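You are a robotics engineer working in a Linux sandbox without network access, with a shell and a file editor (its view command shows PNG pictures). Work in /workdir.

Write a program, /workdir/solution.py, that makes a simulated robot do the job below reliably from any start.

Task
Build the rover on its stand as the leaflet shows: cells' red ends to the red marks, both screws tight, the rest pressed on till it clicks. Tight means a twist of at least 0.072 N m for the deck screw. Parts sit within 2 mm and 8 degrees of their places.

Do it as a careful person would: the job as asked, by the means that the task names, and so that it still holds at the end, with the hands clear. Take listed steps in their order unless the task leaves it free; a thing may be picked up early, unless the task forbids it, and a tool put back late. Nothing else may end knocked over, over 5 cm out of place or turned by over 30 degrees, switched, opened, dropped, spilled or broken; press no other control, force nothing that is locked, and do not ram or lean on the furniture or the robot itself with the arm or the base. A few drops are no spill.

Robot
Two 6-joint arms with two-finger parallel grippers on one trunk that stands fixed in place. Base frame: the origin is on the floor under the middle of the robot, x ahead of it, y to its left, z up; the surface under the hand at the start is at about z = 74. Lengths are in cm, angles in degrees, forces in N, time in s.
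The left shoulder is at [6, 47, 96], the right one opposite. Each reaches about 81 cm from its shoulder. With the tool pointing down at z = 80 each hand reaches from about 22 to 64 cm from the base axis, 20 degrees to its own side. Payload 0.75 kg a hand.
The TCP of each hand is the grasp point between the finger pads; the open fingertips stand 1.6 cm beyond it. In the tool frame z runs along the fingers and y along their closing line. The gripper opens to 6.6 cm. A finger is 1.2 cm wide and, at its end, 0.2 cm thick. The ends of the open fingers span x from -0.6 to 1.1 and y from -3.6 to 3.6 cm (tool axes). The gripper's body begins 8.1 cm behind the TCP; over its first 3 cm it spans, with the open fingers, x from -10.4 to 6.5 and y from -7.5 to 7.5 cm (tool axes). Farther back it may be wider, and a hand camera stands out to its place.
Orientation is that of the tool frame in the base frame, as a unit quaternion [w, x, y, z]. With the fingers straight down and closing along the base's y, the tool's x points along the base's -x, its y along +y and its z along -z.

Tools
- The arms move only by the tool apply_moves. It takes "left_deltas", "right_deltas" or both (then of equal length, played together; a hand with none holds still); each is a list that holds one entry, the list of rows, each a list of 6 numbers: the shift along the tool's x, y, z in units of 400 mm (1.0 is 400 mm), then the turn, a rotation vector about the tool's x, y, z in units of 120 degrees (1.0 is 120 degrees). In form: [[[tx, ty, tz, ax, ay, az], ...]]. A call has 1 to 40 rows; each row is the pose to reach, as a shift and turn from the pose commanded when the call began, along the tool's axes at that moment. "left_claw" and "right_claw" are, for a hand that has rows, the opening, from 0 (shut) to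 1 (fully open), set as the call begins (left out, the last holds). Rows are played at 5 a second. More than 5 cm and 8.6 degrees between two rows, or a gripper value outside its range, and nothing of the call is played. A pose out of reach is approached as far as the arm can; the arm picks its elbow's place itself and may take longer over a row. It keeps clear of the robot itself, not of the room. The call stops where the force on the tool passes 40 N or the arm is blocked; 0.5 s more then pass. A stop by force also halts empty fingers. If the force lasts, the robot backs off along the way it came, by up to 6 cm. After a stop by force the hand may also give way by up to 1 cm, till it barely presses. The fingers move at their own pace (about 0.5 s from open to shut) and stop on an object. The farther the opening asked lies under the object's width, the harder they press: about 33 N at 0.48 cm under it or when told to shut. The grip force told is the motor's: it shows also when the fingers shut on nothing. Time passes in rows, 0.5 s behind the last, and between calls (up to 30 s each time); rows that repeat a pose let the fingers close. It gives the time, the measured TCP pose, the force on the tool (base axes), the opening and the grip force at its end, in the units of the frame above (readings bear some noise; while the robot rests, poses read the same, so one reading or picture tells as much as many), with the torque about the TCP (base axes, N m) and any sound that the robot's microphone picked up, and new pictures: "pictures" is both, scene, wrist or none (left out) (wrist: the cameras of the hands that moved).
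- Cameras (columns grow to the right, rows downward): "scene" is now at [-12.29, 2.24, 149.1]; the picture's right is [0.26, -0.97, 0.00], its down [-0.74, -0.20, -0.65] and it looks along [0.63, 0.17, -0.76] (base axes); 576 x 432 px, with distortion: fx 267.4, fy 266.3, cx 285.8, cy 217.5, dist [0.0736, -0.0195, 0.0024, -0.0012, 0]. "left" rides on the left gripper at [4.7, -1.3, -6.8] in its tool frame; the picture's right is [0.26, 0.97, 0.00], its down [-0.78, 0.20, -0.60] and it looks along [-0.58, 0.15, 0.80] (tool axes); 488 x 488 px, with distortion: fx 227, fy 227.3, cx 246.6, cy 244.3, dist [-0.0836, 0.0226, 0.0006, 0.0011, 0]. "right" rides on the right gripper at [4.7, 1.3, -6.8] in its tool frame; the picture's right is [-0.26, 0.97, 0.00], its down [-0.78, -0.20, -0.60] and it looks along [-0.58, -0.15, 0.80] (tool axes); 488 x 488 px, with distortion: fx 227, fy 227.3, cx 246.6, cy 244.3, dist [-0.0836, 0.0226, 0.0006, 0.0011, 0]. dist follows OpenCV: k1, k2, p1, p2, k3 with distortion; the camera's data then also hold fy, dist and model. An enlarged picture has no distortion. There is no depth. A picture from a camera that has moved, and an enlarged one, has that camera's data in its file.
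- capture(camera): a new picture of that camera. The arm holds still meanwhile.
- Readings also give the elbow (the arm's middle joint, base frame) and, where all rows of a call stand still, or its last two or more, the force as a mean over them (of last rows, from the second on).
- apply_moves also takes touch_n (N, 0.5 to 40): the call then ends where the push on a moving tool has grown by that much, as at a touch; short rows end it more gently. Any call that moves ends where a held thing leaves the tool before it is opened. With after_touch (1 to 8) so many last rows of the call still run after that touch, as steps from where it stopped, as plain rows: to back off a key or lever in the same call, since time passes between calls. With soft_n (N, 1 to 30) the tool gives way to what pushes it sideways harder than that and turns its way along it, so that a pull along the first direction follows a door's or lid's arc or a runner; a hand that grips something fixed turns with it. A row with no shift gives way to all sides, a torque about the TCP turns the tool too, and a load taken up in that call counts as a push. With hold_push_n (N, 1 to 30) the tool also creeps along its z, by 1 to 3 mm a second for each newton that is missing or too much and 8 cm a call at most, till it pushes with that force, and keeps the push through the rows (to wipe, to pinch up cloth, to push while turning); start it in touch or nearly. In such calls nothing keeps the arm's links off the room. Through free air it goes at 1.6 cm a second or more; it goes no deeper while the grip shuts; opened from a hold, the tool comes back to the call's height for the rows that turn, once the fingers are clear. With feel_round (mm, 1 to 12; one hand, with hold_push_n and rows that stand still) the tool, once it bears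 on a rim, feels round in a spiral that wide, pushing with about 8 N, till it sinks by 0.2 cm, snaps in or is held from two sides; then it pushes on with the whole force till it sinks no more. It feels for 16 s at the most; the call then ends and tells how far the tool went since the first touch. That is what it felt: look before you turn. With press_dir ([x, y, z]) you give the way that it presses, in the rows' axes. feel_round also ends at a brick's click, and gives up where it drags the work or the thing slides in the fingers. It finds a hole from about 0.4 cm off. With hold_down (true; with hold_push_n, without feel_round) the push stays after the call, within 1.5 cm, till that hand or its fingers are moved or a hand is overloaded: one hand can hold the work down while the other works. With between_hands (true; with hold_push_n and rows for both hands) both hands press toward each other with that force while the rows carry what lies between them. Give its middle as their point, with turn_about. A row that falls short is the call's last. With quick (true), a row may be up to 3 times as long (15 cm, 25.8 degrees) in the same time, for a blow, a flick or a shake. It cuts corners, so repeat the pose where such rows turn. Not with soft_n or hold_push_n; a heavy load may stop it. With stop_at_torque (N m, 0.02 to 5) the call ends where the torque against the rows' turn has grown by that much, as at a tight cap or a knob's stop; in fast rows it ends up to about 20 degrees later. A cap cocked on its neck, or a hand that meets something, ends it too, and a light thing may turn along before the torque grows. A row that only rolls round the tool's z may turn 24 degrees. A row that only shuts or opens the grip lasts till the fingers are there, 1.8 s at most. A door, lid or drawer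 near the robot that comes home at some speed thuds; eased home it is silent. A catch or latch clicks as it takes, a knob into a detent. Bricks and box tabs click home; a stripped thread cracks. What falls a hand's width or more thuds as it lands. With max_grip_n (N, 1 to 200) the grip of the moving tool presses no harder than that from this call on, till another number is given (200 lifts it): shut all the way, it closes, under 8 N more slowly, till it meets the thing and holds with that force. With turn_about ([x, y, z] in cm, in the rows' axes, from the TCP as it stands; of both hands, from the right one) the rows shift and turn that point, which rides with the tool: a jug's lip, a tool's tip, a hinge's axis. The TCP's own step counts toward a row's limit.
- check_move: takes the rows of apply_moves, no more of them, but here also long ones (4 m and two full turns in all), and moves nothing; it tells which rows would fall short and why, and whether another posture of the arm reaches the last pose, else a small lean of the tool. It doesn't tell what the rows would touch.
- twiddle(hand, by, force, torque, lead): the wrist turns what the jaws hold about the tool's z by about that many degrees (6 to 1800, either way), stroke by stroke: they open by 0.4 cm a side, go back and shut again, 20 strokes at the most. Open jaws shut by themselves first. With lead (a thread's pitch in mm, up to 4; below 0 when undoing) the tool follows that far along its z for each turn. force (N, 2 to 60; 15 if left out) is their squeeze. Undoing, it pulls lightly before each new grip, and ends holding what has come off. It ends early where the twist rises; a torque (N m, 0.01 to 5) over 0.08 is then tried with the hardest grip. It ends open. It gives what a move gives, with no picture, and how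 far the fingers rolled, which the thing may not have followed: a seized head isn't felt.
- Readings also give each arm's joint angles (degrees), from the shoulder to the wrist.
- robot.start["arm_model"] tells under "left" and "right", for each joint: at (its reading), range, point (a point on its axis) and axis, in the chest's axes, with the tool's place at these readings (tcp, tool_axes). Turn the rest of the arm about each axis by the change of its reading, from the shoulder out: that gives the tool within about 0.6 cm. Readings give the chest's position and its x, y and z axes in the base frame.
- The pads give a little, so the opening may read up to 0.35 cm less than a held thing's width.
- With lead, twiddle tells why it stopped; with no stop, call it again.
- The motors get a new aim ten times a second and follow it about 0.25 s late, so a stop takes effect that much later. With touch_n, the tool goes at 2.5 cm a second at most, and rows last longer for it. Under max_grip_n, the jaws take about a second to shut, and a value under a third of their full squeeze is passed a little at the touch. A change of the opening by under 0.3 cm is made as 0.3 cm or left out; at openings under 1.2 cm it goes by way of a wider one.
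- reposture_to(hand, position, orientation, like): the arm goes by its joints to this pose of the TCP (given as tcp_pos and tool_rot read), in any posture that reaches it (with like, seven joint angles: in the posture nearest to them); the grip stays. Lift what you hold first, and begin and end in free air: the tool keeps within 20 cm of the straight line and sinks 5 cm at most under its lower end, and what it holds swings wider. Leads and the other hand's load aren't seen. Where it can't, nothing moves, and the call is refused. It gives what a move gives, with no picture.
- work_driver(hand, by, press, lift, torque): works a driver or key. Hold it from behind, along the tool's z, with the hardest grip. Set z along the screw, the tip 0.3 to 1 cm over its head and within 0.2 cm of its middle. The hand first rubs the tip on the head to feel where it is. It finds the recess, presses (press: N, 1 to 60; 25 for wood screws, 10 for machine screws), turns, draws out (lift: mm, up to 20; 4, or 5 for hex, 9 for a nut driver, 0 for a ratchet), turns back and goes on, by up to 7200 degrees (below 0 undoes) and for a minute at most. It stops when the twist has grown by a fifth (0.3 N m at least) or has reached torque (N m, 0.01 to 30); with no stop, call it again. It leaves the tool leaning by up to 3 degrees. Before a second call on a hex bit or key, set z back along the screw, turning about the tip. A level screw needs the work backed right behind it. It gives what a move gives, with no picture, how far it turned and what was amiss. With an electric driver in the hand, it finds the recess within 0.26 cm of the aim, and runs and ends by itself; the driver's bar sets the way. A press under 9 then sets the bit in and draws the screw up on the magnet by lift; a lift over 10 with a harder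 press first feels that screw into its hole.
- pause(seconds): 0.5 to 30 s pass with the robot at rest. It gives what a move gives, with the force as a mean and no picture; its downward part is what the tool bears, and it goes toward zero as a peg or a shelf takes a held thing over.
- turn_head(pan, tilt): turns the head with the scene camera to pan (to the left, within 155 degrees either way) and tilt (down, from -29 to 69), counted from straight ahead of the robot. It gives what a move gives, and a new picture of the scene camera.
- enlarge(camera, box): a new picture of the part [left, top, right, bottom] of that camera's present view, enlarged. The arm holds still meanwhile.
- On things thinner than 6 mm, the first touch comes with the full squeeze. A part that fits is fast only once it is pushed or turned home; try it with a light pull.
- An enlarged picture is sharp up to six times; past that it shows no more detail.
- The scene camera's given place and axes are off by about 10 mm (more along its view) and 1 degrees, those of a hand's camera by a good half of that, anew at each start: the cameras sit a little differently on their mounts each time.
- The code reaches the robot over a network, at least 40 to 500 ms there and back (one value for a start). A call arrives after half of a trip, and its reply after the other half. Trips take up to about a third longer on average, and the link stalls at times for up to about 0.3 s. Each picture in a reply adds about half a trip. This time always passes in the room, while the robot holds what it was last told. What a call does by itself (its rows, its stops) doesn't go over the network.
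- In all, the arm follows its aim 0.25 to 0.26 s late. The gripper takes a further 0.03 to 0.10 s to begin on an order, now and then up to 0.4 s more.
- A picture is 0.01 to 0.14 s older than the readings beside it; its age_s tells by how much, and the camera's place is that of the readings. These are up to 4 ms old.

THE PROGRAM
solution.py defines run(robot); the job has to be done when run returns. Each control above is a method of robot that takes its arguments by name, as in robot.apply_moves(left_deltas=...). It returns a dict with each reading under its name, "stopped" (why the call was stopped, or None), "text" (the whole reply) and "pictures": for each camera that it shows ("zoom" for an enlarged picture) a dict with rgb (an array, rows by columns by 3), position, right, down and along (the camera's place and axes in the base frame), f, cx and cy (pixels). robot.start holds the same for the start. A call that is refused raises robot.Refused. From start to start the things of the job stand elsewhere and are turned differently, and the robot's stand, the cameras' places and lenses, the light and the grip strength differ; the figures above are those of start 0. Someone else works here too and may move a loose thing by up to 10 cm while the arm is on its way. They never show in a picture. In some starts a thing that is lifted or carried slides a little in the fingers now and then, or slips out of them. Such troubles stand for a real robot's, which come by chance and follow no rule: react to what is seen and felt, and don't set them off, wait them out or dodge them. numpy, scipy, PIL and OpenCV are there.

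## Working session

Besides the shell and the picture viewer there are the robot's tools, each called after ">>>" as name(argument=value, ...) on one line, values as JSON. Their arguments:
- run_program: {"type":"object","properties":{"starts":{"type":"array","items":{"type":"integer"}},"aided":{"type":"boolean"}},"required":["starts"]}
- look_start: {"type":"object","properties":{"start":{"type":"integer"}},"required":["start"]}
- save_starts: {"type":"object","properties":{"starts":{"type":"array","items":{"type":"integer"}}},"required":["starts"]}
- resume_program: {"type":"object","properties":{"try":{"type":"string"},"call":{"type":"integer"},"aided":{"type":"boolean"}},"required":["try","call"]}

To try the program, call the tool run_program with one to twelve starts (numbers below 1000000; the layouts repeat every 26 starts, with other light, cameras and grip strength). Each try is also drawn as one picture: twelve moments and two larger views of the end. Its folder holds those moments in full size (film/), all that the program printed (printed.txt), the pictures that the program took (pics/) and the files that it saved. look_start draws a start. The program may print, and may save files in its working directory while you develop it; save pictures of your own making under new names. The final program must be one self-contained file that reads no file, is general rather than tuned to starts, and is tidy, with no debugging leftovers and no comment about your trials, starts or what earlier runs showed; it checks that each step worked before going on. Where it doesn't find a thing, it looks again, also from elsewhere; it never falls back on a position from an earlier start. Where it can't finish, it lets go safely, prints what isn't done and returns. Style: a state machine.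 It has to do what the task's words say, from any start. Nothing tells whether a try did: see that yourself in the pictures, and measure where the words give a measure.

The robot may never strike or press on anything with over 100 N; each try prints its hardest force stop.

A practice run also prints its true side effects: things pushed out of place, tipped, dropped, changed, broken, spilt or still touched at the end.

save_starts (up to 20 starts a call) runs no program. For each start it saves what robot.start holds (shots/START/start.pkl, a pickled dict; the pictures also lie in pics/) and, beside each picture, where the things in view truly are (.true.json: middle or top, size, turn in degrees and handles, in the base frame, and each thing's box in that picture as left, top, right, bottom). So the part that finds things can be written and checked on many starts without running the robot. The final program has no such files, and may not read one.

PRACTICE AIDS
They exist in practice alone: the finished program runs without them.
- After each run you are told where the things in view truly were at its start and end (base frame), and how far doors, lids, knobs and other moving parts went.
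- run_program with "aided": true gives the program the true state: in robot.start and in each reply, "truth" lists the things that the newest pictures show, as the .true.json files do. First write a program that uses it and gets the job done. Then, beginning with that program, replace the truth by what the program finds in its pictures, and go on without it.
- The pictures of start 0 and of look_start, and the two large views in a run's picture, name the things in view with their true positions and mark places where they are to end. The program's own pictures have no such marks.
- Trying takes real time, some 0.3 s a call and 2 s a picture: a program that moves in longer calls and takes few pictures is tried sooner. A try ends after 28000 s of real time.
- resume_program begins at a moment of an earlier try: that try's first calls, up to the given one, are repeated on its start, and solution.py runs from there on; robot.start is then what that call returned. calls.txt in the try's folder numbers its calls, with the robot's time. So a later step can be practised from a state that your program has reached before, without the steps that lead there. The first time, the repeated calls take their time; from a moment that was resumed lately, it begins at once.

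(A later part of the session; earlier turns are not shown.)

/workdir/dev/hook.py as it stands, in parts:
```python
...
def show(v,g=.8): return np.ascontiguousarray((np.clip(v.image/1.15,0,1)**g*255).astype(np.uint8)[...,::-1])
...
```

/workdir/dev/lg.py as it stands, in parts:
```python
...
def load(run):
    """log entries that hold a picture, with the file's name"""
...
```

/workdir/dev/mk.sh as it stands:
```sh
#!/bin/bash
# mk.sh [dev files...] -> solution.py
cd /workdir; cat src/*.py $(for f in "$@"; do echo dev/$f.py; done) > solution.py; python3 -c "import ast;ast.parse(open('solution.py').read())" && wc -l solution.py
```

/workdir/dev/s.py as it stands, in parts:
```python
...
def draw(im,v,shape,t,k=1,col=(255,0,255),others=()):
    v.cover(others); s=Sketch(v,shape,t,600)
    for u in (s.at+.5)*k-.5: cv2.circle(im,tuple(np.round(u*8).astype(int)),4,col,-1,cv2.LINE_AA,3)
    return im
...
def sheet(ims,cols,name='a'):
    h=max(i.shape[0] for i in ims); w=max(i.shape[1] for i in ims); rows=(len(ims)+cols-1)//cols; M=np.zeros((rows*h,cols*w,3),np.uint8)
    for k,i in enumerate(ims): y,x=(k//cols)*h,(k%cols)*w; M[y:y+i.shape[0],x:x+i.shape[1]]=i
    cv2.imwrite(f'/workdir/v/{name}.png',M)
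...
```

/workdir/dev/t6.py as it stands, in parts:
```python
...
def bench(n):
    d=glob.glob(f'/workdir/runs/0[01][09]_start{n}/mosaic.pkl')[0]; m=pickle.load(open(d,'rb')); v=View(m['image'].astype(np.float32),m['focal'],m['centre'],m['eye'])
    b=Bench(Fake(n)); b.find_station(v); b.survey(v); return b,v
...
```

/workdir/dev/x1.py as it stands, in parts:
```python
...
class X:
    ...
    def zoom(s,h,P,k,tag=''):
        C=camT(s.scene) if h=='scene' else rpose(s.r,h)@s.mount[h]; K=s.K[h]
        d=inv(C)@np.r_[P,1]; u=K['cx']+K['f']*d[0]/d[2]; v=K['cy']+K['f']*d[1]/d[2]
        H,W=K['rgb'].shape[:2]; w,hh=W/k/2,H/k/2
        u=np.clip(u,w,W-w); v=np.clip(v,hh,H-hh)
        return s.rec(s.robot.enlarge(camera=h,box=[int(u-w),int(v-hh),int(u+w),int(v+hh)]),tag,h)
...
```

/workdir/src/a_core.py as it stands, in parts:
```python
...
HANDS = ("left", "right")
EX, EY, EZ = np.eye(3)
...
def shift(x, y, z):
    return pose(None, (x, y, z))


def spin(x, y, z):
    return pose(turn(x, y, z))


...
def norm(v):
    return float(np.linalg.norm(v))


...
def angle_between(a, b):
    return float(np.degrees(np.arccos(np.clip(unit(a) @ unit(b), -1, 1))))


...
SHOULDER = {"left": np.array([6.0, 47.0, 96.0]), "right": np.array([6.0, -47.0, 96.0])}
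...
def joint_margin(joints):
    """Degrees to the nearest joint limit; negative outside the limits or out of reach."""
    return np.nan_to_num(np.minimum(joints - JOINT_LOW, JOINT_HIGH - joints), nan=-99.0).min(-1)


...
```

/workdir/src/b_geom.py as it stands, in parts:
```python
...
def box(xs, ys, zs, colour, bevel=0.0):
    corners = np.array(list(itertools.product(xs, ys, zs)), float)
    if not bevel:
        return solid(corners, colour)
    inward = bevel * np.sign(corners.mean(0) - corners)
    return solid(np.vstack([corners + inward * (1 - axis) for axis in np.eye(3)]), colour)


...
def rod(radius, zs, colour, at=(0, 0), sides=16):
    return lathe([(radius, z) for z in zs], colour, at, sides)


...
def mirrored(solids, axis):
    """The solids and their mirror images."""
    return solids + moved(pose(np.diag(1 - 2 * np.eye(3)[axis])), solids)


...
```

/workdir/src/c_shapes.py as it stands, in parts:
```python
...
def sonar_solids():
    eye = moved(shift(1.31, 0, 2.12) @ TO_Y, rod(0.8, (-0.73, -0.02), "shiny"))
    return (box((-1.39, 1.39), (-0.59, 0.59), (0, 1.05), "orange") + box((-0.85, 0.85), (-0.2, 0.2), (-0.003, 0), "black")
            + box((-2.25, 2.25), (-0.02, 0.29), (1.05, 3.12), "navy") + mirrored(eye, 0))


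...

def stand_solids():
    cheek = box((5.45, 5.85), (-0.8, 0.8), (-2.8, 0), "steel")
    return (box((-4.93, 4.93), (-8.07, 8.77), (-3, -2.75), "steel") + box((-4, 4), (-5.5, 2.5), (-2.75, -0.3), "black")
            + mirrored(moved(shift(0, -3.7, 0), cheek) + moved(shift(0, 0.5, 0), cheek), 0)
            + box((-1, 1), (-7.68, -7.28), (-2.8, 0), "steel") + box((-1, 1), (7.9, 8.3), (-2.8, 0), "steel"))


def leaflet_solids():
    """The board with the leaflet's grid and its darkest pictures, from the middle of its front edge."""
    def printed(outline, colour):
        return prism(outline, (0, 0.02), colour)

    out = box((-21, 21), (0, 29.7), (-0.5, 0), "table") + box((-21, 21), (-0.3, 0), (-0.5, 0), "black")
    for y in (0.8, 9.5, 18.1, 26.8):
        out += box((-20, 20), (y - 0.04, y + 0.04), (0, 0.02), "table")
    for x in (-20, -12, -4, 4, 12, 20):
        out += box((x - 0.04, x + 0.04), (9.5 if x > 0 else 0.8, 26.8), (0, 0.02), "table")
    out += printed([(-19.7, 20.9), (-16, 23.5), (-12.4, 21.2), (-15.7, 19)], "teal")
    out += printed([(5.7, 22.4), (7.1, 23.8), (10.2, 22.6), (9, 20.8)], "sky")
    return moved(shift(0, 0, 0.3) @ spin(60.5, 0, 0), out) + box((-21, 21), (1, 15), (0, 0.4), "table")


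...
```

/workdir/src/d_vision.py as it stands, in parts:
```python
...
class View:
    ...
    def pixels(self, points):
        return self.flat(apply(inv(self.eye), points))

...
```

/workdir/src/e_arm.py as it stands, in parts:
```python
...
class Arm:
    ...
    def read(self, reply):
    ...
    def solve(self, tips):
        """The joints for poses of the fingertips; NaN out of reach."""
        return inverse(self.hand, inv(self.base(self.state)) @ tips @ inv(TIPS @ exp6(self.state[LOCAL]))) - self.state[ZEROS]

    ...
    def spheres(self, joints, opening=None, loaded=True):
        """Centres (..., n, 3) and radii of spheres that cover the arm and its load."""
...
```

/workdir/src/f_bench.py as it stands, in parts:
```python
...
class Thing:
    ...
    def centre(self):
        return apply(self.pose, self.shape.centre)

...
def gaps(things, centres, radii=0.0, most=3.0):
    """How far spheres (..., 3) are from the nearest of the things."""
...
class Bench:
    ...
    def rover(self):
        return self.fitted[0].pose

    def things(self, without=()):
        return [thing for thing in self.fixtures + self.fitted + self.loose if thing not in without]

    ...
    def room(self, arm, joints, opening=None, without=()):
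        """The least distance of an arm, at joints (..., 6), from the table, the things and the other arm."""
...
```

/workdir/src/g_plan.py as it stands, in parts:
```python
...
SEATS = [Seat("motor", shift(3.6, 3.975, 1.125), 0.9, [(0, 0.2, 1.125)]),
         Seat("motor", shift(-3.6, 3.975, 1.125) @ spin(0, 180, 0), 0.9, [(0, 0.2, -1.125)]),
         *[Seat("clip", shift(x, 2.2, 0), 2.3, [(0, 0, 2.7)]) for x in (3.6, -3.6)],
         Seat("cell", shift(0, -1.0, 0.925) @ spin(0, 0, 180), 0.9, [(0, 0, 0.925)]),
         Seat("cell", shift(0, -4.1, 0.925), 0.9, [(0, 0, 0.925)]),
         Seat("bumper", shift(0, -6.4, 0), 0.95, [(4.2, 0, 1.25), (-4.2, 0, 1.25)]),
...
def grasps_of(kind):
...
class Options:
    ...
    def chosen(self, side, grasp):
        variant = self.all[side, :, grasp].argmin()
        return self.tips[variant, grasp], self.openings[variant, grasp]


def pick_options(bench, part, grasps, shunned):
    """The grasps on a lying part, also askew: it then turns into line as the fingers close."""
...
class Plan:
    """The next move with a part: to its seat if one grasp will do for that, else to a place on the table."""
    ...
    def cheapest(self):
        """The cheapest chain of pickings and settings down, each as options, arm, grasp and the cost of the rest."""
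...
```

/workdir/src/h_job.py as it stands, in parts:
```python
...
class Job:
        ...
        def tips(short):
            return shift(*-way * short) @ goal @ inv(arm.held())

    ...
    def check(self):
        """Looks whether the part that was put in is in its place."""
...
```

```bash
cd /workdir; python3 -c "
import cv2,numpy as np,glob
fs=sorted(glob.glob('runs/003_start0/pics/*zoom.png'))
ims=[cv2.resize(cv2.imread(f),(384,288)) for f in fs]
while len(ims)%3: ims.append(ims[0]*0)
cv2.imwrite('v/a.png',np.vstack([np.hstack(ims[i:i+3]) for i in range(0,len(ims),3)]))"
```

```text
(no output)
```

View /workdir/v/a.png

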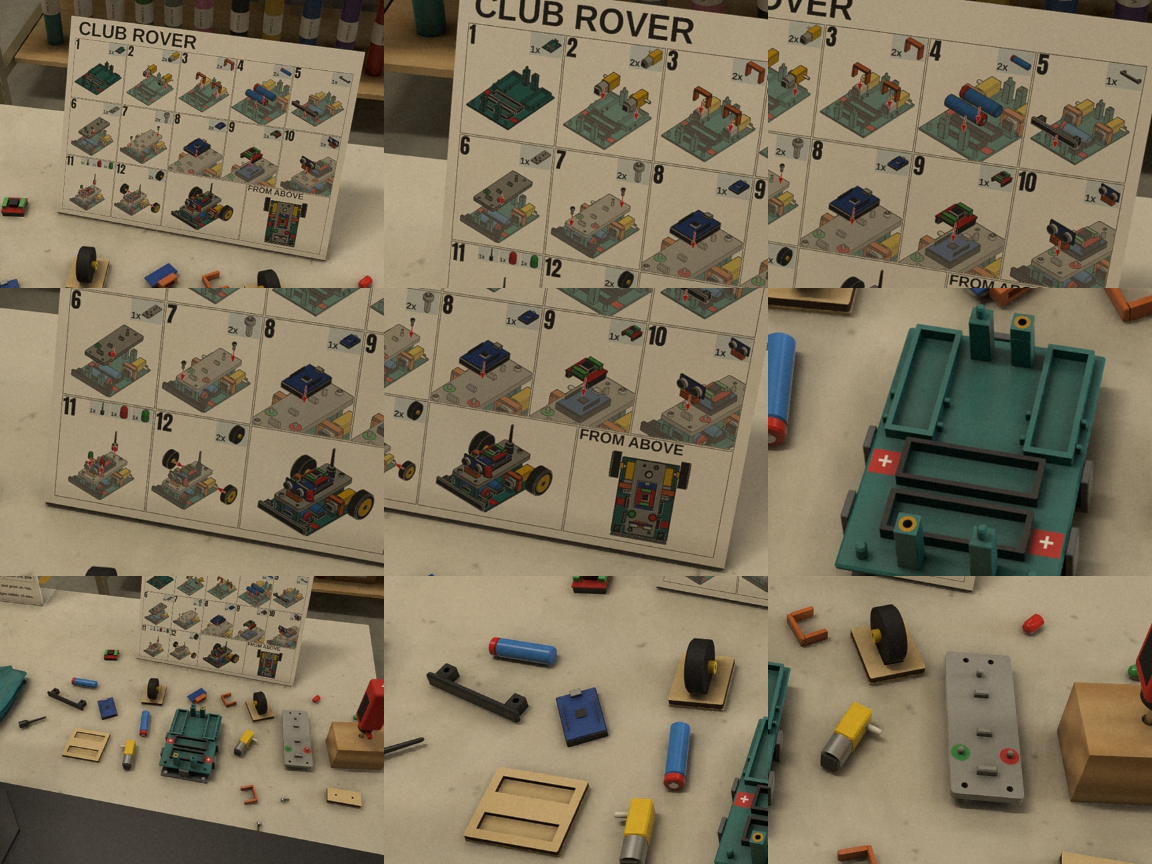

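```bash
cd /workdir; cat dev/t10.py; cat dev/t6.py; dev/mk.sh; (time python3 dev/t10.py 2) 2>&1 | tail -25
```

```text
import sys; args=sys.argv[1:]; __name__='m'
exec(open('/workdir/dev/t6.py').read())
for n in args:
    b,v=bench(n); out=[]
    for a in b.arms: a.parked=True
    for seat in SEATS:
        t0=time.time(); parts=[p for p in b.loose if p.kind==seat.kind]; txt=seat.kind[:4]
        if not parts: out.append(txt+' none'); b.fitted.append(Thing(seat.kind,b.rover@seat.pose)); continue
        for k in range(4):
            try: p=best_plan(b,parts,seat)
            except Trouble:
                o=Plan(b,parts[0],seat,False,()); txt+=f' FAIL pick {o.picks.costs.min(1)} seat {o.stops[0].costs.min(1)} at {parts[0].centre}'; p=o; break
            tilt=lambda t:round(angle_between(t[:3,2],-EZ))
            txt+=f' {p.arm.hand[0]}{p.cost:.1f}({tilt(p.part.pose@p.pick)}>{tilt(p.goal@p.grasp)})'; parts=[p.part]
            if p.direct: break
            p.part.pose=p.goal
        b.loose.remove(p.part); b.fitted.append(Thing(seat.kind,b.rover@seat.pose)); out.append(txt+(f' {time.time()-t0:.0f}s' if time.time()-t0>2 else ''))
    print(n,b.rover[:2,3],'; '.join(out),flush=True)
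exec(open('/workdir/dev/s.py').read())
class Fake:
    def __init__(s,n): s.start=pickle.load(open(f'/workdir/shots/{n}/start.pkl','rb'))
def bench(n):
    d=glob.glob(f'/workdir/runs/0[01][09]_start{n}/mosaic.pkl')[0]; m=pickle.load(open(d,'rb')); v=View(m['image'].astype(np.float32),m['focal'],m['centre'],m['eye'])
    b=Bench(Fake(n)); b.find_station(v); b.survey(v); return b,v
if __name__=='__main__':
  ims=[]
  for n in sys.argv[1:]:
    t0=time.time(); b,v=bench(n); T=json.load(open(glob.glob(f'/workdir/shots/{n}/pics/*scene*.true.json')[0]))['things']
    E=[]; lost=[]
    for t in T:
        k=t['name'].split()[-1].replace('sensor','sonar'); c=[x for x in b.loose if k in x.kind]
        d=min([x.centre-t['centre'] for x in c],key=norm,default=np.full(3,9.)); E.append(d)
    E=np.array(E); m=np.median(E,0); lost=[t['name'] for t,e in zip(T,E) if norm(e-m)>1.6]
    print(n,round(time.time()-t0),'off',m,'lost',lost,'missing',{k:b.missing(k) for k in KIT if b.missing(k)},'leaf',log6(inv(b.rover)@b.fixtures[4].pose)[[0,1,5]],'rover',b.rover[:2,3],[round(float(v.hsv[tuple(v.pixels(apply(b.rover,p)).astype(int)[::-1])][0])) for p in((-4.9,-1.5,0),(4.9,-4.6,0))] )
    im=show(v)
    for t in b.things()[3:]: draw(im,v,t.shape,t.pose)
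    g=np.dstack(np.meshgrid(np.arange(0,2040,8),np.arange(0,1000,8))).reshape(-1,2); 
    for u in g[abs(b.inside(v.ground(g,74)))<.3]: cv2.circle(im,tuple(map(int,u)),2,(0,200,0),-1)
    ims.append(cv2.resize(im[:900],None,fx=.48,fy=.48,interpolation=cv2.INTER_AREA))
  sheet(ims[:6],2)
2130 solution.py
2 [47.11  4.09] moto r2.3(40>40); moto l0.1(10>10); clip r6.2(50>40); clip FAIL pick [5.82 4.54] seat [0.01 2.55] at [60.02  0.85 74.6 ] 3s; cell l5.4(12>10) 4s; cell l7.3(12>10) 3s; bump l4.9(10>10); deck r0.9(40>40); scre r2.5(10>70); scre r3.2(10>70); cont l0.8(10>10); shie l0.0(10>10); sona l22.3(16>16) l10.7(34>50) l1.2(0>0) 4s; ante l4.6(21>70); red  r3.2(21>70); gree r16.8(42>12) l3.4(21>70); whee r0.5(32>33); whee l0.1(20>20)

real	0m26.228s
user	0m32.970s
sys	0m0.624s
```

```bash
cd /workdir; cat > dev/t15.py <<'E'
import sys; args=sys.argv[1:]; __name__='m'
exec(open('/workdir/dev/t6.py').read())
n,k=args[0],int(args[1]); b,v=bench(n)
for a in b.arms: a.parked=True
for seat in SEATS[:k]:
    ps=[p for p in b.loose if p.kind==seat.kind]; b.loose.remove(min(ps,key=lambda p:p.centre[0])); b.fitted.append(Thing(seat.kind,b.rover@seat.pose))
seat=SEATS[k]; part=[p for p in b.loose if p.kind==seat.kind][0]
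print(part.pose, [(t.kind,t.centre) for t in b.things([part]) if norm(t.centre-part.centre)<14])
p=Plan(b,part,seat,True,()); o=p.picks
print(p.cost,o.costs.min(1),(o.all<np.inf).sum((1,2)),(o.checked&(o.all<np.inf)).sum((1,2)),o.checked.sum((1,2)), p.cheapest() is None, len(p.stops))
for s in (0,1):
  for g in np.argsort(o.costs[s])[:5]:
    vv=o.all[s,:,g].argmin(); print(s,g,o.costs[s,g],o.checked[s,vv,g],grasps_of(part.kind).widths[g],o.tips[vv,g][:3,2],min(st.costs[s,g] for st in p.stops))
im=show(v)
for t in b.things()[3:]: draw(im,v,t.shape,t.pose)
u=v.pixels(part.centre[None])[0].astype(int); cv2.imwrite('/workdir/v/a.png',im[max(u[1]-250,0):u[1]+250,u[0]-350:u[0]+350])
E
python3 dev/t15.py 2 3
```

```text
[[-0.93  0.    0.38 59.51]
 [-0.38 -0.   -0.93  2.1 ]
 [ 0.   -1.    0.   74.6 ]
 [ 0.    0.    0.    1.  ]] [('stand', array([47.46,  4.1 , 75.3 ])), ('lump', array([52.96, -5.76, 74.6 ])), ('chassis', array([47.4 ,  4.1 , 78.65])), ('motor', array([51.15, -0.14, 77.92])), ('motor', array([51.02,  8.44, 77.92])), ('clip', array([49.37,  0.53, 78.15])), ('wheel', array([52.53, -5.4 , 77.  ])), ('sonar', array([59.51, 11.13, 74.68]))]
inf [inf inf] [0 0] [0 0] [14 38] True 649
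0 0 inf False 3.4 [ 0. -0. -1.] 0.0
0 1 inf False 3.4 [ 0. -0. -1.] 0.7400000000000257
0 2 inf False 3.4 [ 0. -0. -1.] 0.8
0 3 inf False 3.4 [ 0. -0. -1.] 0.5
0 4 inf False 3.4 [ 0. -0. -1.] 0.5
1 0 inf False 3.4 [ 0. -0. -1.] 0.0
1 1 inf False 3.4 [ 0. -0. -1.] 0.7400000000000257
1 2 inf False 3.4 [ 0. -0. -1.] 0.8
1 3 inf False 3.4 [ 0. -0. -1.] 0.5
1 4 inf False 3.4 [ 0. -0. -1.] 0.5
```

View /workdir/v/a.png

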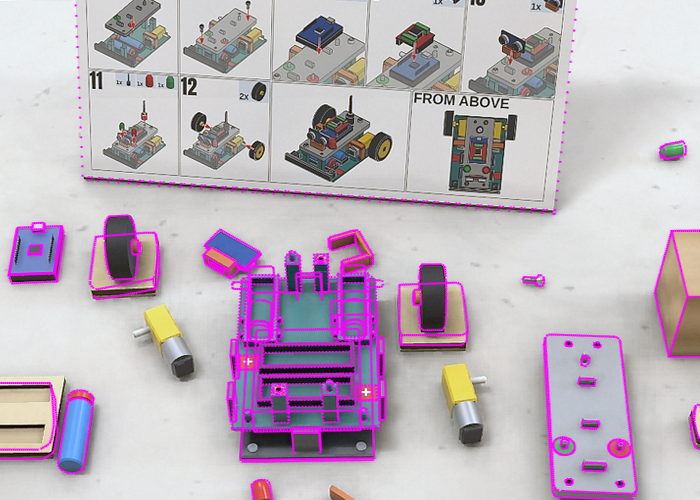

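```bash
cd /workdir; cat > dev/t16.py <<'E'
import sys; args=sys.argv[1:]; __name__='m'
exec(open('/workdir/dev/t6.py').read())
n,k=args[0],int(args[1]); b,v=bench(n)
for a in b.arms: a.parked=True
for seat in SEATS[:k]:
    ps=[p for p in b.loose if p.kind==seat.kind]; b.loose.remove(min(ps,key=lambda p:p.centre[0])); b.fitted.append(Thing(seat.kind,b.rover@seat.pose))
seat=SEATS[k]; part=[p for p in b.loose if p.kind==seat.kind][0]
P=np.array(list(itertools.product(range(24,56,3),range(-180,180,8),range(0,360,10))))
T=np.array([shift(*part.centre)@spin(0,0,w)@spin(0,180-t,0)@spin(0,0,r) for t,w,r in P])
for a in b.arms:
    q=a.solve(T); ok=np.nonzero(joint_margin(q)>0)[0]
    c,r=a.spheres(q[ok],1.5,False); th=b.things([part]); G=np.array([gaps([t],c[:,r>0],r[r>0]) for t in th]); room=G.min((0,2))
    print(a.hand,len(ok),(room>0).sum())
    for i in np.argsort(-room)[:5]: w=np.unravel_index(G[:,i].argmin(),G[:,i].shape); print('  ',P[ok[i]],round(room[i],2),th[w[0]].kind,w[1],'margin',joint_margin(q[ok[i]]).round(1),'ytilt',T[ok[i]][2,1].round(2))
E
python3 dev/t16.py 2 3;python3 dev/t16.py 1 14; sed -n 91,150p src/a_core.py
```

```text
left 1113 2
   [ 36 -52 130] 0.14 stand 16 margin 0.1 ytilt 0.45
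   [ 39 -60 120] 0.13 stand 16 margin 0.1 ytilt 0.55
   [ 36 -44 140] -0.06 chassis 18 margin 1.0 ytilt 0.38
   [ 36 -44 300] -0.06 chassis 15 margin 0.1 ytilt -0.51
   [ 39 -44 310] -0.08 chassis 11 margin 2.1 ytilt -0.48
right 611 0
   [ 48  60 200] -0.03 chassis 16 margin 0.7 ytilt -0.25
   [ 48  60 210] -0.05 chassis 16 margin 0.8 ytilt -0.37
   [ 54  60 220] -0.05 chassis 16 margin 1.6 ytilt -0.52
   [ 51  60 220] -0.09 wheel 7 margin 1.4 ytilt -0.5
   [ 51  60 210] -0.1 chassis 16 margin 1.3 ytilt -0.39
left 0 0
right 2099 16
   [ 48  76 230] 0.44 wheel 4 margin 0.0 ytilt -0.57
   [ 54  76 310] 0.28 wheel 9 margin 0.2 ytilt -0.62
   [ 36  68 220] 0.25 deck 18 margin 0.5 ytilt -0.38
   [ 51  76 230] 0.18 wheel 4 margin 0.2 ytilt -0.6
   [ 51  76 320] 0.15 wheel 9 margin 0.1 ytilt -0.5
SHOULDER = {"left": np.array([6.0, 47.0, 96.0]), "right": np.array([6.0, -47.0, 96.0])}
MIRROR = {"left": np.array([-1.0, 1, 1, -1, 1, -1]), "right": np.ones(6)}
UPPER_ARM, FOREARM, HAND_LENGTH = np.array([5.955, 0, 30.0]), 30.0, 19.97
JOINT_LOW = np.array([-170.0, -100, 16, -165, 13, -170])
JOINT_HIGH = np.array([170.0, 68, 172, 165, 123, 170])


def axis_turns(axis, degrees):
    """Rotation matrices about y (axis 1) or z (axis 2) for an array of angles."""
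    c, s = np.cos(np.radians(degrees)), np.sin(np.radians(degrees))
    i, j = (axis + 1) % 3, (axis + 2) % 3
    out = np.zeros(c.shape + (3, 3))
    out[..., axis, axis] = 1
    out[..., i, i] = out[..., j, j] = c
    out[..., j, i], out[..., i, j] = s, -s
    return out


def links(hand, joints):
    """Elbow, wrist, the forearm's axes and the tool's pose for joint angles (..., 6)."""
    q = np.asarray(joints, float) * MIRROR[hand]
    upper = axis_turns(2, q[..., 0]) @ axis_turns(1, q[..., 1])
    elbow = SHOULDER[hand] + upper @ UPPER_ARM
    fore = upper @ axis_turns(1, q[..., 2]) @ axis_turns(2, q[..., 3])
    wrist = elbow + fore[..., 2] * FOREARM
    tool = np.zeros(q.shape[:-1] + (4, 4))
    tool[..., :3, :3] = fore @ axis_turns(1, q[..., 4]) @ axis_turns(2, q[..., 5])
    tool[..., :3, 3] = wrist + tool[..., :3, 2] * HAND_LENGTH
    tool[..., 3, 3] = 1
    return elbow, wrist, fore, tool


def forward(hand, joints):
    return links(hand, joints)[3]


def inverse(hand, tool):
    """Joint angles (..., 6) for tool poses; NaN where the arm is too short."""
    rot = tool[..., :3, :3]
    w = tool[..., :3, 3] - rot[..., 2] * HAND_LENGTH - SHOULDER[hand]
    radius, upper = np.hypot(w[..., 0], w[..., 1]), norm(UPPER_ARM)
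    cos = (radius ** 2 + w[..., 2] ** 2 - upper ** 2 - FOREARM ** 2) / (2 * upper * FOREARM)
    bend = np.arccos(np.where(abs(cos) <= 1, cos, np.nan))
    lean = np.arctan2(radius, w[..., 2]) - np.arctan2(FOREARM * np.sin(bend), upper + FOREARM * np.cos(bend))
    waist, kink = np.arctan2(w[..., 1], w[..., 0]), np.arctan2(UPPER_ARM[0], UPPER_ARM[2])
    fore = axis_turns(2, np.degrees(waist)) @ axis_turns(1, np.degrees(lean + bend))
    m = np.swapaxes(fore, -1, -2) @ rot
    q = [waist, lean - kink, bend + kink, np.arctan2(m[..., 1, 2], m[..., 0, 2]),
         np.arccos(np.clip(m[..., 2, 2], -1, 1)), np.arctan2(m[..., 2, 1], -m[..., 2, 0])]
    return np.degrees(np.stack(q, -1)) * MIRROR[hand]


def joint_margin(joints):
    """Degrees to the nearest joint limit; negative outside the limits or out of reach."""
    return np.nan_to_num(np.minimum(joints - JOINT_LOW, JOINT_HIGH - joints), nan=-99.0).min(-1)


def joint_torques(hand, joints, point, force):
    """The torques (N m) with which the joints give a force (N) at a point of the tool's frame."""
    elbow, wrist, fore, tool = links(hand, joints)
```

```bash
cd /workdir; ls shots; python3 -c "
import json,glob,numpy as np
for n in range(26):
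    T={}
    for f in glob.glob(f'shots/{n}/pics/*.true.json'):
        for t in json.load(open(f))['things']: T[tuple(t['centre'])]=t['name']
    out=[]
    for c,k in T.items():
        d=min(np.hypot(c[0]-6,c[1]-s) for s in (47,-47))
        if d>65: out.append(f'{k.split()[-1]} {c[0]:.0f},{c[1]:.0f} d{d:.0f}')
    print(n,len(T),out)
"; cat shots/0/pics/000_scene.true.json | head -c 1200
```

```text
0
1
10
11
12
2
3
4
5
6
7
8
9
0 16 []
1 16 ['dome 61,-4 d69']
2 16 ['clip 60,0 d71', 'dome 72,-29 d69']
3 16 ['sensor 65,16 d66', 'antenna 62,1 d72']
4 16 ['screw 59,-9 d65', 'dome 62,-2 d72']
5 16 ['bumper 56,1 d68', 'shield 64,4 d72', 'antenna 64,12 d68']
6 16 ['dome 62,-11 d66']
7 16 []
8 16 []
9 16 ['bumper 62,2 d72']
10 16 ['clip 59,2 d70', 'dome 67,-15 d69']
11 16 ['cell 62,7 d69']
12 16 ['bumper 62,8 d68', 'screw 64,-10 d69']
13 0 []
14 0 []
15 0 []
16 0 []
17 0 []
18 0 []
19 0 []
20 0 []
21 0 []
22 0 []
23 0 []
24 0 []
25 0 []
{"time_s": 0.0, "things": [{"name": "gear motor", "centre": [32.2, 27.4, 75.1], "size": [6.2, 2.2, 3.2], "yaw": -171.0, "tilt": 90, "foot_top_z": [74.0, 76.2], "box": [246, 242, 256, 261]}, {"name": "gear motor", "centre": [39.6, 2.3, 75.1], "size": [6.2, 2.2, 3.2], "yaw": 159.0, "tilt": 90, "foot_top_z": [74.0, 76.2], "box": [320, 240, 337, 258]}, {"name": "battery cell", "centre": [41.0, 26.0, 74.9], "size": [6.5, 1.8, 1.8], "yaw": -168.0, "tilt": 0, "foot_top_z": [74.0, 75.8], "box": [259, 224, 266, 241]}, {"name": "battery cell", "centre": [50.4, 44.7, 74.9], "size": [6.5, 1.8, 1.8], "yaw": 89.0, "tilt": 0, "foot_top_z": [74.0, 75.8], "box": [216, 199, 234, 207]}, {"name": "rover deck", "centre": [43.3, -8.3, 76.0], "size": [5.8, 14.6, 1.6], "yaw": -85.0, "tilt": 0, "foot_top_z": [75.2, 76.8], "box": [354, 229, 374, 269]}, {"name": "motor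 clip", "centre": [28.3, 0.4, 74.6], "size": [3.4, 1.2, 2.7], "yaw": 22.0, "tilt": 90, "foot_top_z": [74.0, 75.2], "box": [323, 277, 335, 289]}, {"name": "motor clip", "centre": [51.9, 8.1, 74.6], "size": [3.4, 1.2, 2.7], "yaw": -146.0, "tilt": 90, "foot_top_z": [74.0, 75.2], "box": [314, 215, 325, 225]}, {"name": "front bumper", "centre": [44.
```

```bash
cd /workdir; python3 - <<'E'
import re
s=open('src/c_shapes.py').read()
a=s.index('def stand_solids'); b=s.index('def leaflet_solids')
s=s[:a]+'''def stand_solids():
    def post(xs, ys):
        return box(xs, ys, (-2.5, 0), "steel")

    return (box((-4.93, 4.93), (-8.07, 8.77), (-2.8, -2.5), "steel") + post((-1, 1), (-7.68, -7.28)) + post((-1, 1), (7.9, 8.3))
            + mirrored(post((5.45, 5.85), (-4.5, -2.9)) + post((5.45, 5.85), (-0.3, 1.3)), 0))


'''+s[b:]
s=s.replace('rod(0.8, (-0.73, -0.02), "shiny")','rod(0.8, (-0.82, -0.02), "shiny")')
open('src/c_shapes.py','w').write(s)
E
dev/mk.sh
cat > dev/t17.py <<'E'
import sys; args=sys.argv[1:]; __name__='m'
exec(open('/workdir/dev/t6.py').read())
def bestpick(b,part,things):
    g=grasps_of(part.kind); o=pick_options(b,part,g,()); o.things=things
    for _ in range(200):
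        if o.costs.min()==np.inf: return 'inf'
        s,k=np.unravel_index(o.costs.argmin(),o.costs.shape)
        if o.check(s,k,0): return f'{HANDS[s][0]}{o.costs.min():.1f}t{angle_between(o.chosen(s,k)[0][:3,2],-EZ):.0f}'
    return '?'
for n in args:
    b,v=bench(n); out=[]
    for part in b.loose:
        d=min(norm((part.centre-SHOULDER[h])[:2]) for h in HANDS)
        if d<64: continue
        k=max(i for i,s in enumerate(SEATS) if s.kind==part.kind); gone={s.kind for s in SEATS[:k]}-{part.kind}
        later=[t for t in b.things() if t not in b.loose or t.kind not in gone]+[Thing(s.kind,b.rover@s.pose) for s in SEATS[:k]]
        out.append(f'{part.kind} d{d:.0f} now {bestpick(b,part,b.things())} later {bestpick(b,part,later)} nowheel {bestpick(b,part,[t for t in b.things() if t.kind!="wheel"])} free {bestpick(b,part,[part])}')
    print(n,'; '.join(out),flush=True)
E
(python3 dev/t17.py 1 2 3 4 5 & python3 dev/t17.py 6 9 10 11 12; wait)
```

```text
2131 solution.py
6 wheel d66 now r1.1t36 later r1.1t36 nowheel r1.1t36 free l0.5t40; green dome d68 now r7.3t41 later r7.3t41 nowheel r7.3t41 free r1.0t41
1 wheel d65 now l0.5t40 later l0.5t40 nowheel l0.5t40 free l0.5t40; red dome d69 now r10.6t31 later inf nowheel r10.6t31 free r4.9t43
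9 wheel d65 now r1.9t28 later r1.9t28 nowheel r1.8t28 free r0.2t40; bumper d71 now l12.1t40 later l12.1t40 nowheel l11.5t40 free l8.4t40
2 sonar d64 now l2.3t20 later l4.6t20 nowheel l2.3t20 free l1.5t20; clip d71 now inf later inf nowheel inf free r4.5t40; green dome d69 now r7.0t42 later r7.0t42 nowheel r7.0t42 free r4.3t42
10 clip d70 now r6.8t40 later r6.8t40 nowheel r6.8t40 free l3.2t40; red dome d65 now l2.3t21 later l2.5t21 nowheel l2.3t21 free l0.8t31; green dome d69 now r13.4t50 later r13.4t50 nowheel r13.4t50 free r1.3t41; screw d65 now r1.5t40 later r1.5t40 nowheel r1.5t40 free r1.5t40
3 wheel d65 now l0.2t40 later l0.2t40 nowheel l0.2t40 free l0.2t40; sonar d69 now l3.4t40 later l3.2t40 nowheel l3.4t40 free l3.2t40; antenna d74 now inf later inf nowheel l9.5t50 free l6.2t50
11 wheel d74 now r4.7t51 later r5.9t51 nowheel r4.7t51 free r2.7t51; cell d68 now l3.6t31 later l3.6t31 nowheel l2.0t41 free l0.5t41; clip d65 now r1.9t30 later r1.9t30 nowheel r1.9t30 free r1.0t40; screw d70 now r6.1t30 later r4.3t40 nowheel r6.1t30 free r3.6t40
4 wheel d72 now l6.8t46 later l9.7t41 nowheel l6.8t46 free l4.5t51; red dome d73 now l16.2t50 later l14.2t50 nowheel l16.2t50 free l10.9t50; screw d67 now r8.4t30 later r7.5t40 nowheel r8.4t30 free r3.2t31
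5 shield d72 now l11.3t50 later l9.2t50 nowheel l11.3t50 free l7.6t50; bumper d69 now r5.7t40 later r5.8t40 nowheel r4.4t40 free r3.9t40; antenna d68 now l0.7t41 later l0.6t41 nowheel l0.7t41 free l0.6t41
12 wheel d73 now r8.4t56 later r9.0t51 nowheel r8.4t56 free r6.6t51; bumper d66 now l8.6t30 later l8.6t30 nowheel l3.5t30 free l3.5t30; screw d68 now inf later inf nowheel inf free r6.9t40
```

```bash
cd /workdir; cat > dev/t16.py <<'E'
import sys; args=sys.argv[1:]; __name__='m'
exec(open('/workdir/dev/t6.py').read())
P=np.array(list(itertools.product(range(16,58,3),range(-120,121,6),range(0,360,10))))
R=np.array([spin(0,0,w)@spin(0,180-t,0)@spin(0,0,r) for t,w,r in P]); ims=[]
for n,kind in zip(args[::2],args[1::2]):
  b,v=bench(n)
  for a in b.arms: a.parked=True
  part=max([p for p in b.loose if kind in p.kind],key=lambda p:min(norm(p.centre-SHOULDER[h]) for h in HANDS)); T=shift(*part.centre)@R; print(n,kind,part.centre,b.rover[:2,3])
  for a in b.arms:
    q=a.solve(T); ok=np.nonzero((joint_margin(q)>0)&(abs(T[:,2,1])<.3))[0]
    if not len(ok): continue
    c,r=a.spheres(q[ok],2.5,False); th=b.things([part]); G=np.array([gaps([t],c[:,r>0],r[r>0]) for t in th]+[c[:,r>0,2]-r[r>0]-74]); room=G.min((0,2))
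    print(a.hand,len(ok),(room>0).sum(),(room>.5).sum())
    for i in np.argsort(-room)[:2]: w=np.unravel_index(G[:,i].argmin(),G[:,i].shape); print('  ',P[ok[i]],round(room[i],2),(th+[part])[w[0]].kind,w[1],'margin',joint_margin(q[ok[i]]).round(1),'ytilt',T[ok[i]][2,1].round(2))
  im=show(v); u=v.pixels(part.centre[None])[0].astype(int); cv2.circle(im,tuple(u),40,(255,0,255)); ims.append(im[max(u[1]-100,0):][:300,u[0]-280:u[0]+280])
sheet(ims,2)
E
python3 dev/t16.py 2 clip 3 antenna 12 screw 4 dome
```

```text
2 clip [60.02  0.85 74.6 ] [47.11  4.09]
left 432 1 0
   [ 37 -36 160] 0.03 chassis 12 margin 1.6 ytilt 0.21
   [ 40 -30 340] -0.0 chassis 15 margin 2.0 ytilt -0.22
right 217 0 0
   [ 46  60 190] -0.19 chassis 16 margin 0.1 ytilt -0.12
   [ 40  42 200] -0.21 chassis 16 margin 0.2 ytilt -0.22
3 antenna [63.64 -0.31 74.78] [49.46 -7.57]
12 screw [62.03 -8.52 74.36] [45.77  4.95]
right 1224 703 555
   [ 43  36 340] 1.85 driver 22 margin 0.2 ytilt -0.23
   [43 30 20] 1.85 turret 29 margin 0.9 ytilt 0.23
4 dome [62.39  0.43 74.65] [47.8  16.45]
left 73 25 0
   [ 49 -48 350] 0.42 turret 29 margin 0.2 ytilt -0.13
   [ 49 -48  20] 0.42 turret 29 margin 0.2 ytilt 0.26
```

View /workdir/v/a.png

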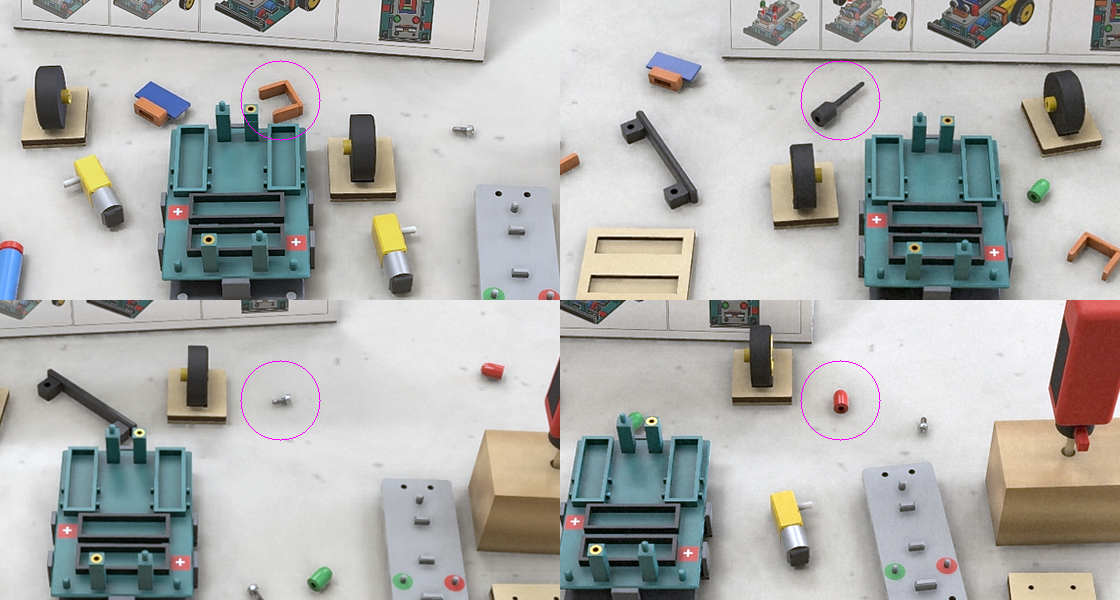

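```bash
cd /workdir; python3 -c "
import pickle
s=pickle.load(open('shots/0/start.pkl','rb'))
m=s['arm_model']
for k,v in m['right'].items(): print(k,v)
"; grep -n "check_move" dev/*.py | head; cat dev/e2.py | head -34
```

```text
at [61.62, 23.9, 0.0, 63.6, 0.04, 93.24, 61.51]
range [[-175.0, 175.0], [-104.0, 70.0], [0.0, 0.0], [2.0, 178.0], [-175.0, 175.0], [-105.0, 126.0], [-175.0, 175.0]]
point [[6.0, -47.0, -4.81], [6.0, -47.0, 0.0], [6.0, -47.0, 0.0], [14.36, -31.52, 25.02], [23.86, -13.94, 25.89], [28.61, -5.15, 26.33], [28.54, -5.26, 15.85]]
axis [[0.0, 0.0, 1.0], [-0.8798, 0.4753, 0.0], [0.0, 0.0, 0.0], [-0.8798, 0.4753, 0.0], [0.4748, 0.879, 0.0437], [-0.8798, 0.4753, 0.0007], [-0.0067, -0.0109, -0.9999]]
slides [False, False, False, False, False, False, False]
tcp [28.48, -5.37, 6.36]
tool_axes [[-1.0, -0.0012, 0.0059], [-0.0013, 0.9999, -0.0109], [-0.0059, -0.0109, -0.9999]]
dev/e7.py:11:        try: t=robot.check_move(right_deltas=[rows])['text']
def run(robot):
    x=X(robot)
    for h in HANDS: q=np.delete(x.r[h+'_joint angles'],2); print(np.round(inverse(h,x.cmd[h]),1),q,np.round(log6(inv(x.cmd[h])@forward(h,q)),2))
    x.jgo('right',pose(DOWN,[25,-45,108]))
    def lift(h,z):
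        U=x.cmd[h].copy()
        if U[2,3]<z:
            U[2,3]=z
            if ok(h,U): x.go(h,U)
    def views(h,name,C,k,dist=17,V=[(0,15),(-130,-15),(-65,-25),(0,-22),(65,-25),(130,-15)]):
        az=np.degrees(np.arctan2(C[1]-(47 if h=='left' else -47),C[0]-6))
        for yaw,pitch in V:
            T=x.aim(h,C,ori(az+yaw,pitch),dist,up=14)
            if T[2,3]<83: T=x.aim(h,C,ori(az+yaw,pitch),dist+(83-T[2,3])*1.5,up=14)
            if not ok(h,T) or T[0,3]>60: print('skip',name,yaw,pitch); continue
            lift(h,88); U=T.copy(); U[2,3]=max(U[2,3],88)
            if ok(h,U): x.jgo(h,U); x.go(h,T)
            else: x.jgo(h,T)
            x.zoom(h,C,k,name)
    for name,C,k in [('motor',[32.2,27.4,75.1],3.5),('cell',[41,26,74.9],3.5),('wheel',[50,26,76.5],3),('sonar',[51.5,15.6,74.7],4),('controller',[44,36.2,74.8],3.5),
        ('bumper',[44.9,46.8,74.8],2.5),('antenna',[36.9,51.7,74.8],3.5),('shield',[61.7,41.8,74.9],4),('clip',[28.3,.4,74.6],4),('screw',[22.5,-2.2,74.3],5)]:
        views('left',name,C,k)
    views('left','deck',[43.3,-8.3,76],2.2,24,[(0,-15),(-40,-20),(30,-25),(0,-35)])
    views('left','dome',[56,-12.6,74.6],6,24,[(0,-30),(20,-40)])
    views('left','stand',[40.5,14,76],2.5,30,[(-130,-30),(-70,-30),(0,-20),(70,-30)])
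    lift('left',95)
    x.jgo('left',pose(DOWN,[25,45,108]))
    x.rec(robot.turn_head(pan=10,tilt=40))
    for i in range(5):
        for j in range(3):
            x.zoom('scene',[63.5+2*j,27-7.3*i,80+7*j],9,'leafz')
    x.save()
```

```bash
cd /workdir; sed -n 67,128p src/b_geom.py; sed -n 276,325p src/d_vision.py; cat dev/e9.py
```

```text
class Shape:
    """A rigid thing of convex solids, with its faces and edges."""

    def __init__(self, solids):
        self.points = np.vstack([s[0] for s in solids])
        self.starts = np.cumsum([0] + [len(s[0]) for s in solids])[:-1]
        self.colours = np.array([COLOURS.index(s[1]) for s in solids])
        self.bounds = np.array([(s[0].min(0), s[0].max(0)) for s in solids])
        self.low, self.high = self.points.min(0), self.points.max(0)
        self.centre, self.radius = (self.low + self.high) / 2, norm(self.high - self.low) / 2
        self.planes, ends, normals, sharp = [], [], [], []
        for start, (points, _, crease) in zip(self.starts, solids):
            hull = ConvexHull(points)
            self.planes.append(np.unique(hull.equations.round(6) + 0.0, axis=0))
            face, corner = np.nonzero(hull.neighbors > np.arange(len(hull.neighbors))[:, None])
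            pair = hull.equations[np.c_[face, hull.neighbors[face, corner]], :3]
            cos = (pair[:, 0] * pair[:, 1]).sum(1)
            real = cos < 0.9999
            ends.append(start + hull.simplices[face[:, None], (corner[:, None] + [1, 2]) % 3][real])
            normals.append(pair[real])
            sharp.append(cos[real] < np.cos(np.radians(crease)))
        self.ends, self.normals, self.sharp = np.vstack(ends), np.vstack(normals), np.concatenate(sharp)

    def hull(self):
        """A few dozen points that are spread over the shape's edges."""
        a, b = self.points[self.ends[:, 0]], self.points[self.ends[:, 1]]
        points = np.vstack([a + (b - a) * share for share in np.linspace(0, 1, 9)])
        chosen, far = [], np.linalg.norm(points - self.centre, axis=1)
        for _ in range(48):
            chosen.append(points[far.argmax()])
            far = np.minimum(far, np.linalg.norm(points - chosen[-1], axis=1))
        return np.array(chosen)

    def field(self):
        """The signed distance on a grid round the shape: its origin, its pitch and its values."""
        pitch = np.maximum((self.high - self.low) / 130, 0.1)
        origin, reach = self.low - 0.8, 3.0 if self.radius < 10 else 8.0
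        values = np.full(np.ceil((self.high - self.low + 1.6) / pitch).astype(int) + 1, reach, np.float32)
        for (low, high), planes in zip(self.bounds, self.planes):
            first = np.maximum((low - reach - origin) / pitch, 0).astype(int)
            last = np.minimum((high + reach - origin) / pitch + 2, values.shape).astype(int)
            axes = np.ix_(*[np.float32(origin[k] + pitch[k] * np.arange(first[k], last[k])) for k in range(3)])
            out = np.sqrt(sum(np.maximum(np.maximum(np.float32(low[k]) - a, a - np.float32(high[k])), 0) ** 2
                              for k, a in enumerate(axes)))
            out[out == 0] = -reach
            for a, b, c, d in planes.astype(np.float32):
                np.maximum(out, a * axes[0] + b * axes[1] + d + c * axes[2], out=out)
            block = values[tuple(map(slice, first, last))]
            np.minimum(block, out, out=block)
        return origin, pitch, values

    def distance(self, points):
        """The signed distance of points (n, 3) from the shape, or a little less."""
        origin, pitch, values = self.field
        within = np.clip(points, self.low - 0.8, self.high + 0.8)
        near = ndimage.map_coordinates(values, ((within - origin) / pitch).T, order=1, mode="nearest")
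        beyond = np.linalg.norm(points - within, axis=1)
        boxed = np.linalg.norm(points - np.clip(points, self.low, self.high), axis=1)
        return np.where(beyond > 0, np.maximum(np.hypot(near, beyond), boxed), near)

def locate(view, shape, guesses, reach, spread, others=(), tries=3, sampled=False):
    """The best fit of a shape within a reach (cm) of some guessed poses, or None.

    The spread is the uncertainty of a guess: six deviations, or their covariance.
    Sampled guesses are only points to start from: the first is the one that is expected."""
    spread = np.diag(np.square(spread)) if np.ndim(spread) == 1 else spread
    prior, centre = np.linalg.inv(spread), apply(guesses[0], shape.centre)
    scale = view.scale(centre)
    corners = np.vstack([view.pixels(apply(t, shape.points[::3])) for t in guesses])
    low, high = corners.min(0) - (reach + 0.3) * scale - 6, corners.max(0) + (reach + 0.3) * scale + 6
    finest = min(1.0, max(45.0, 90 / shape.radius) / scale)
    shrink = min(finest, max(7.0, 22 / shape.radius, 7 / reach) / scale)
    sizes = np.geomspace(shrink, finest, int(np.log2(finest / shrink) + 1.8))
    if view.patch(low, high, shrink) is None:
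        return None
    if GLITTER in shape.colours:
        finest = min(finest, 60 / scale)
        fine = view.patch(low, high, finest).painted(scale * finest)
        levels = [fine.patch((0, 0), fine.size, size) for size in (min(shrink / finest, 1), 1)]
    else:
        levels = [view.patch(low, high, size) for size in sizes]
    coarse = levels[0]
    coarse.cover(others)
    radius = int(np.ceil(reach * scale * shrink))
    windows = sliding_window_view(coarse.layers(radius), (2 * radius + 1,) * 2, axis=(1, 2))
    edges = int(np.clip(12 * len(shape.planes), 100, 500))
    slides = [Sketch(coarse, shape, t, edges // 2).slide(windows) for t in guesses]
    fits = []
    for k in np.argsort([-score for score, _ in slides])[:tries]:
        if slides[k][0] < max(0.25, 0.8 * max(score for score, _ in slides)):
            break
        centre = apply(guesses[k], shape.centre)
        slopes = pixel_rates(coarse, centre[None], centre)[0]
        t = nudged(guesses[k], centre, spread @ slopes.T @ np.linalg.solve(slopes @ spread @ slopes.T, slides[k][1]))
        expected = guesses[0] if sampled else guesses[k]
        fits.append((refine(coarse, shape, t, expected, prior, (3, 1.5), edges), expected))
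    for level in levels[1:]:
        level.cover(others)
        best = max((fit.score for fit, _ in fits if fit), default=0)
        fits = [(refine(level, shape, fit.pose, expected, prior, (3, 1.5), 2 * edges), expected)
                for fit, expected in fits if fit and fit.score > best - 0.1]
    best, expected = max((pair for pair in fits if pair[0]), key=lambda pair: pair[0].score, default=(None, None))
    if best and GLITTER in shape.colours and scale > 25:
        plain = view.patch(low, high, finest)
        plain.cover(others)
        exact = refine(plain, SHAPES["plain screw"], best.pose, expected, prior, (0.1 * scale * finest, 3, 1.5), 2 * edges)
        if exact:
            best.pose, best.information = exact.pose, exact.information
    return best

def run(robot):
    job,resumed=get_job(robot); n=start_number()
    pick={0:[7,8,9],3:[0,2,16,6,4],4:[7,10,11,12,13,14],7:[7,12,15,13,10,11]}[n]
    job.todo=[SEATS[k] for k in pick]; job.run()
```

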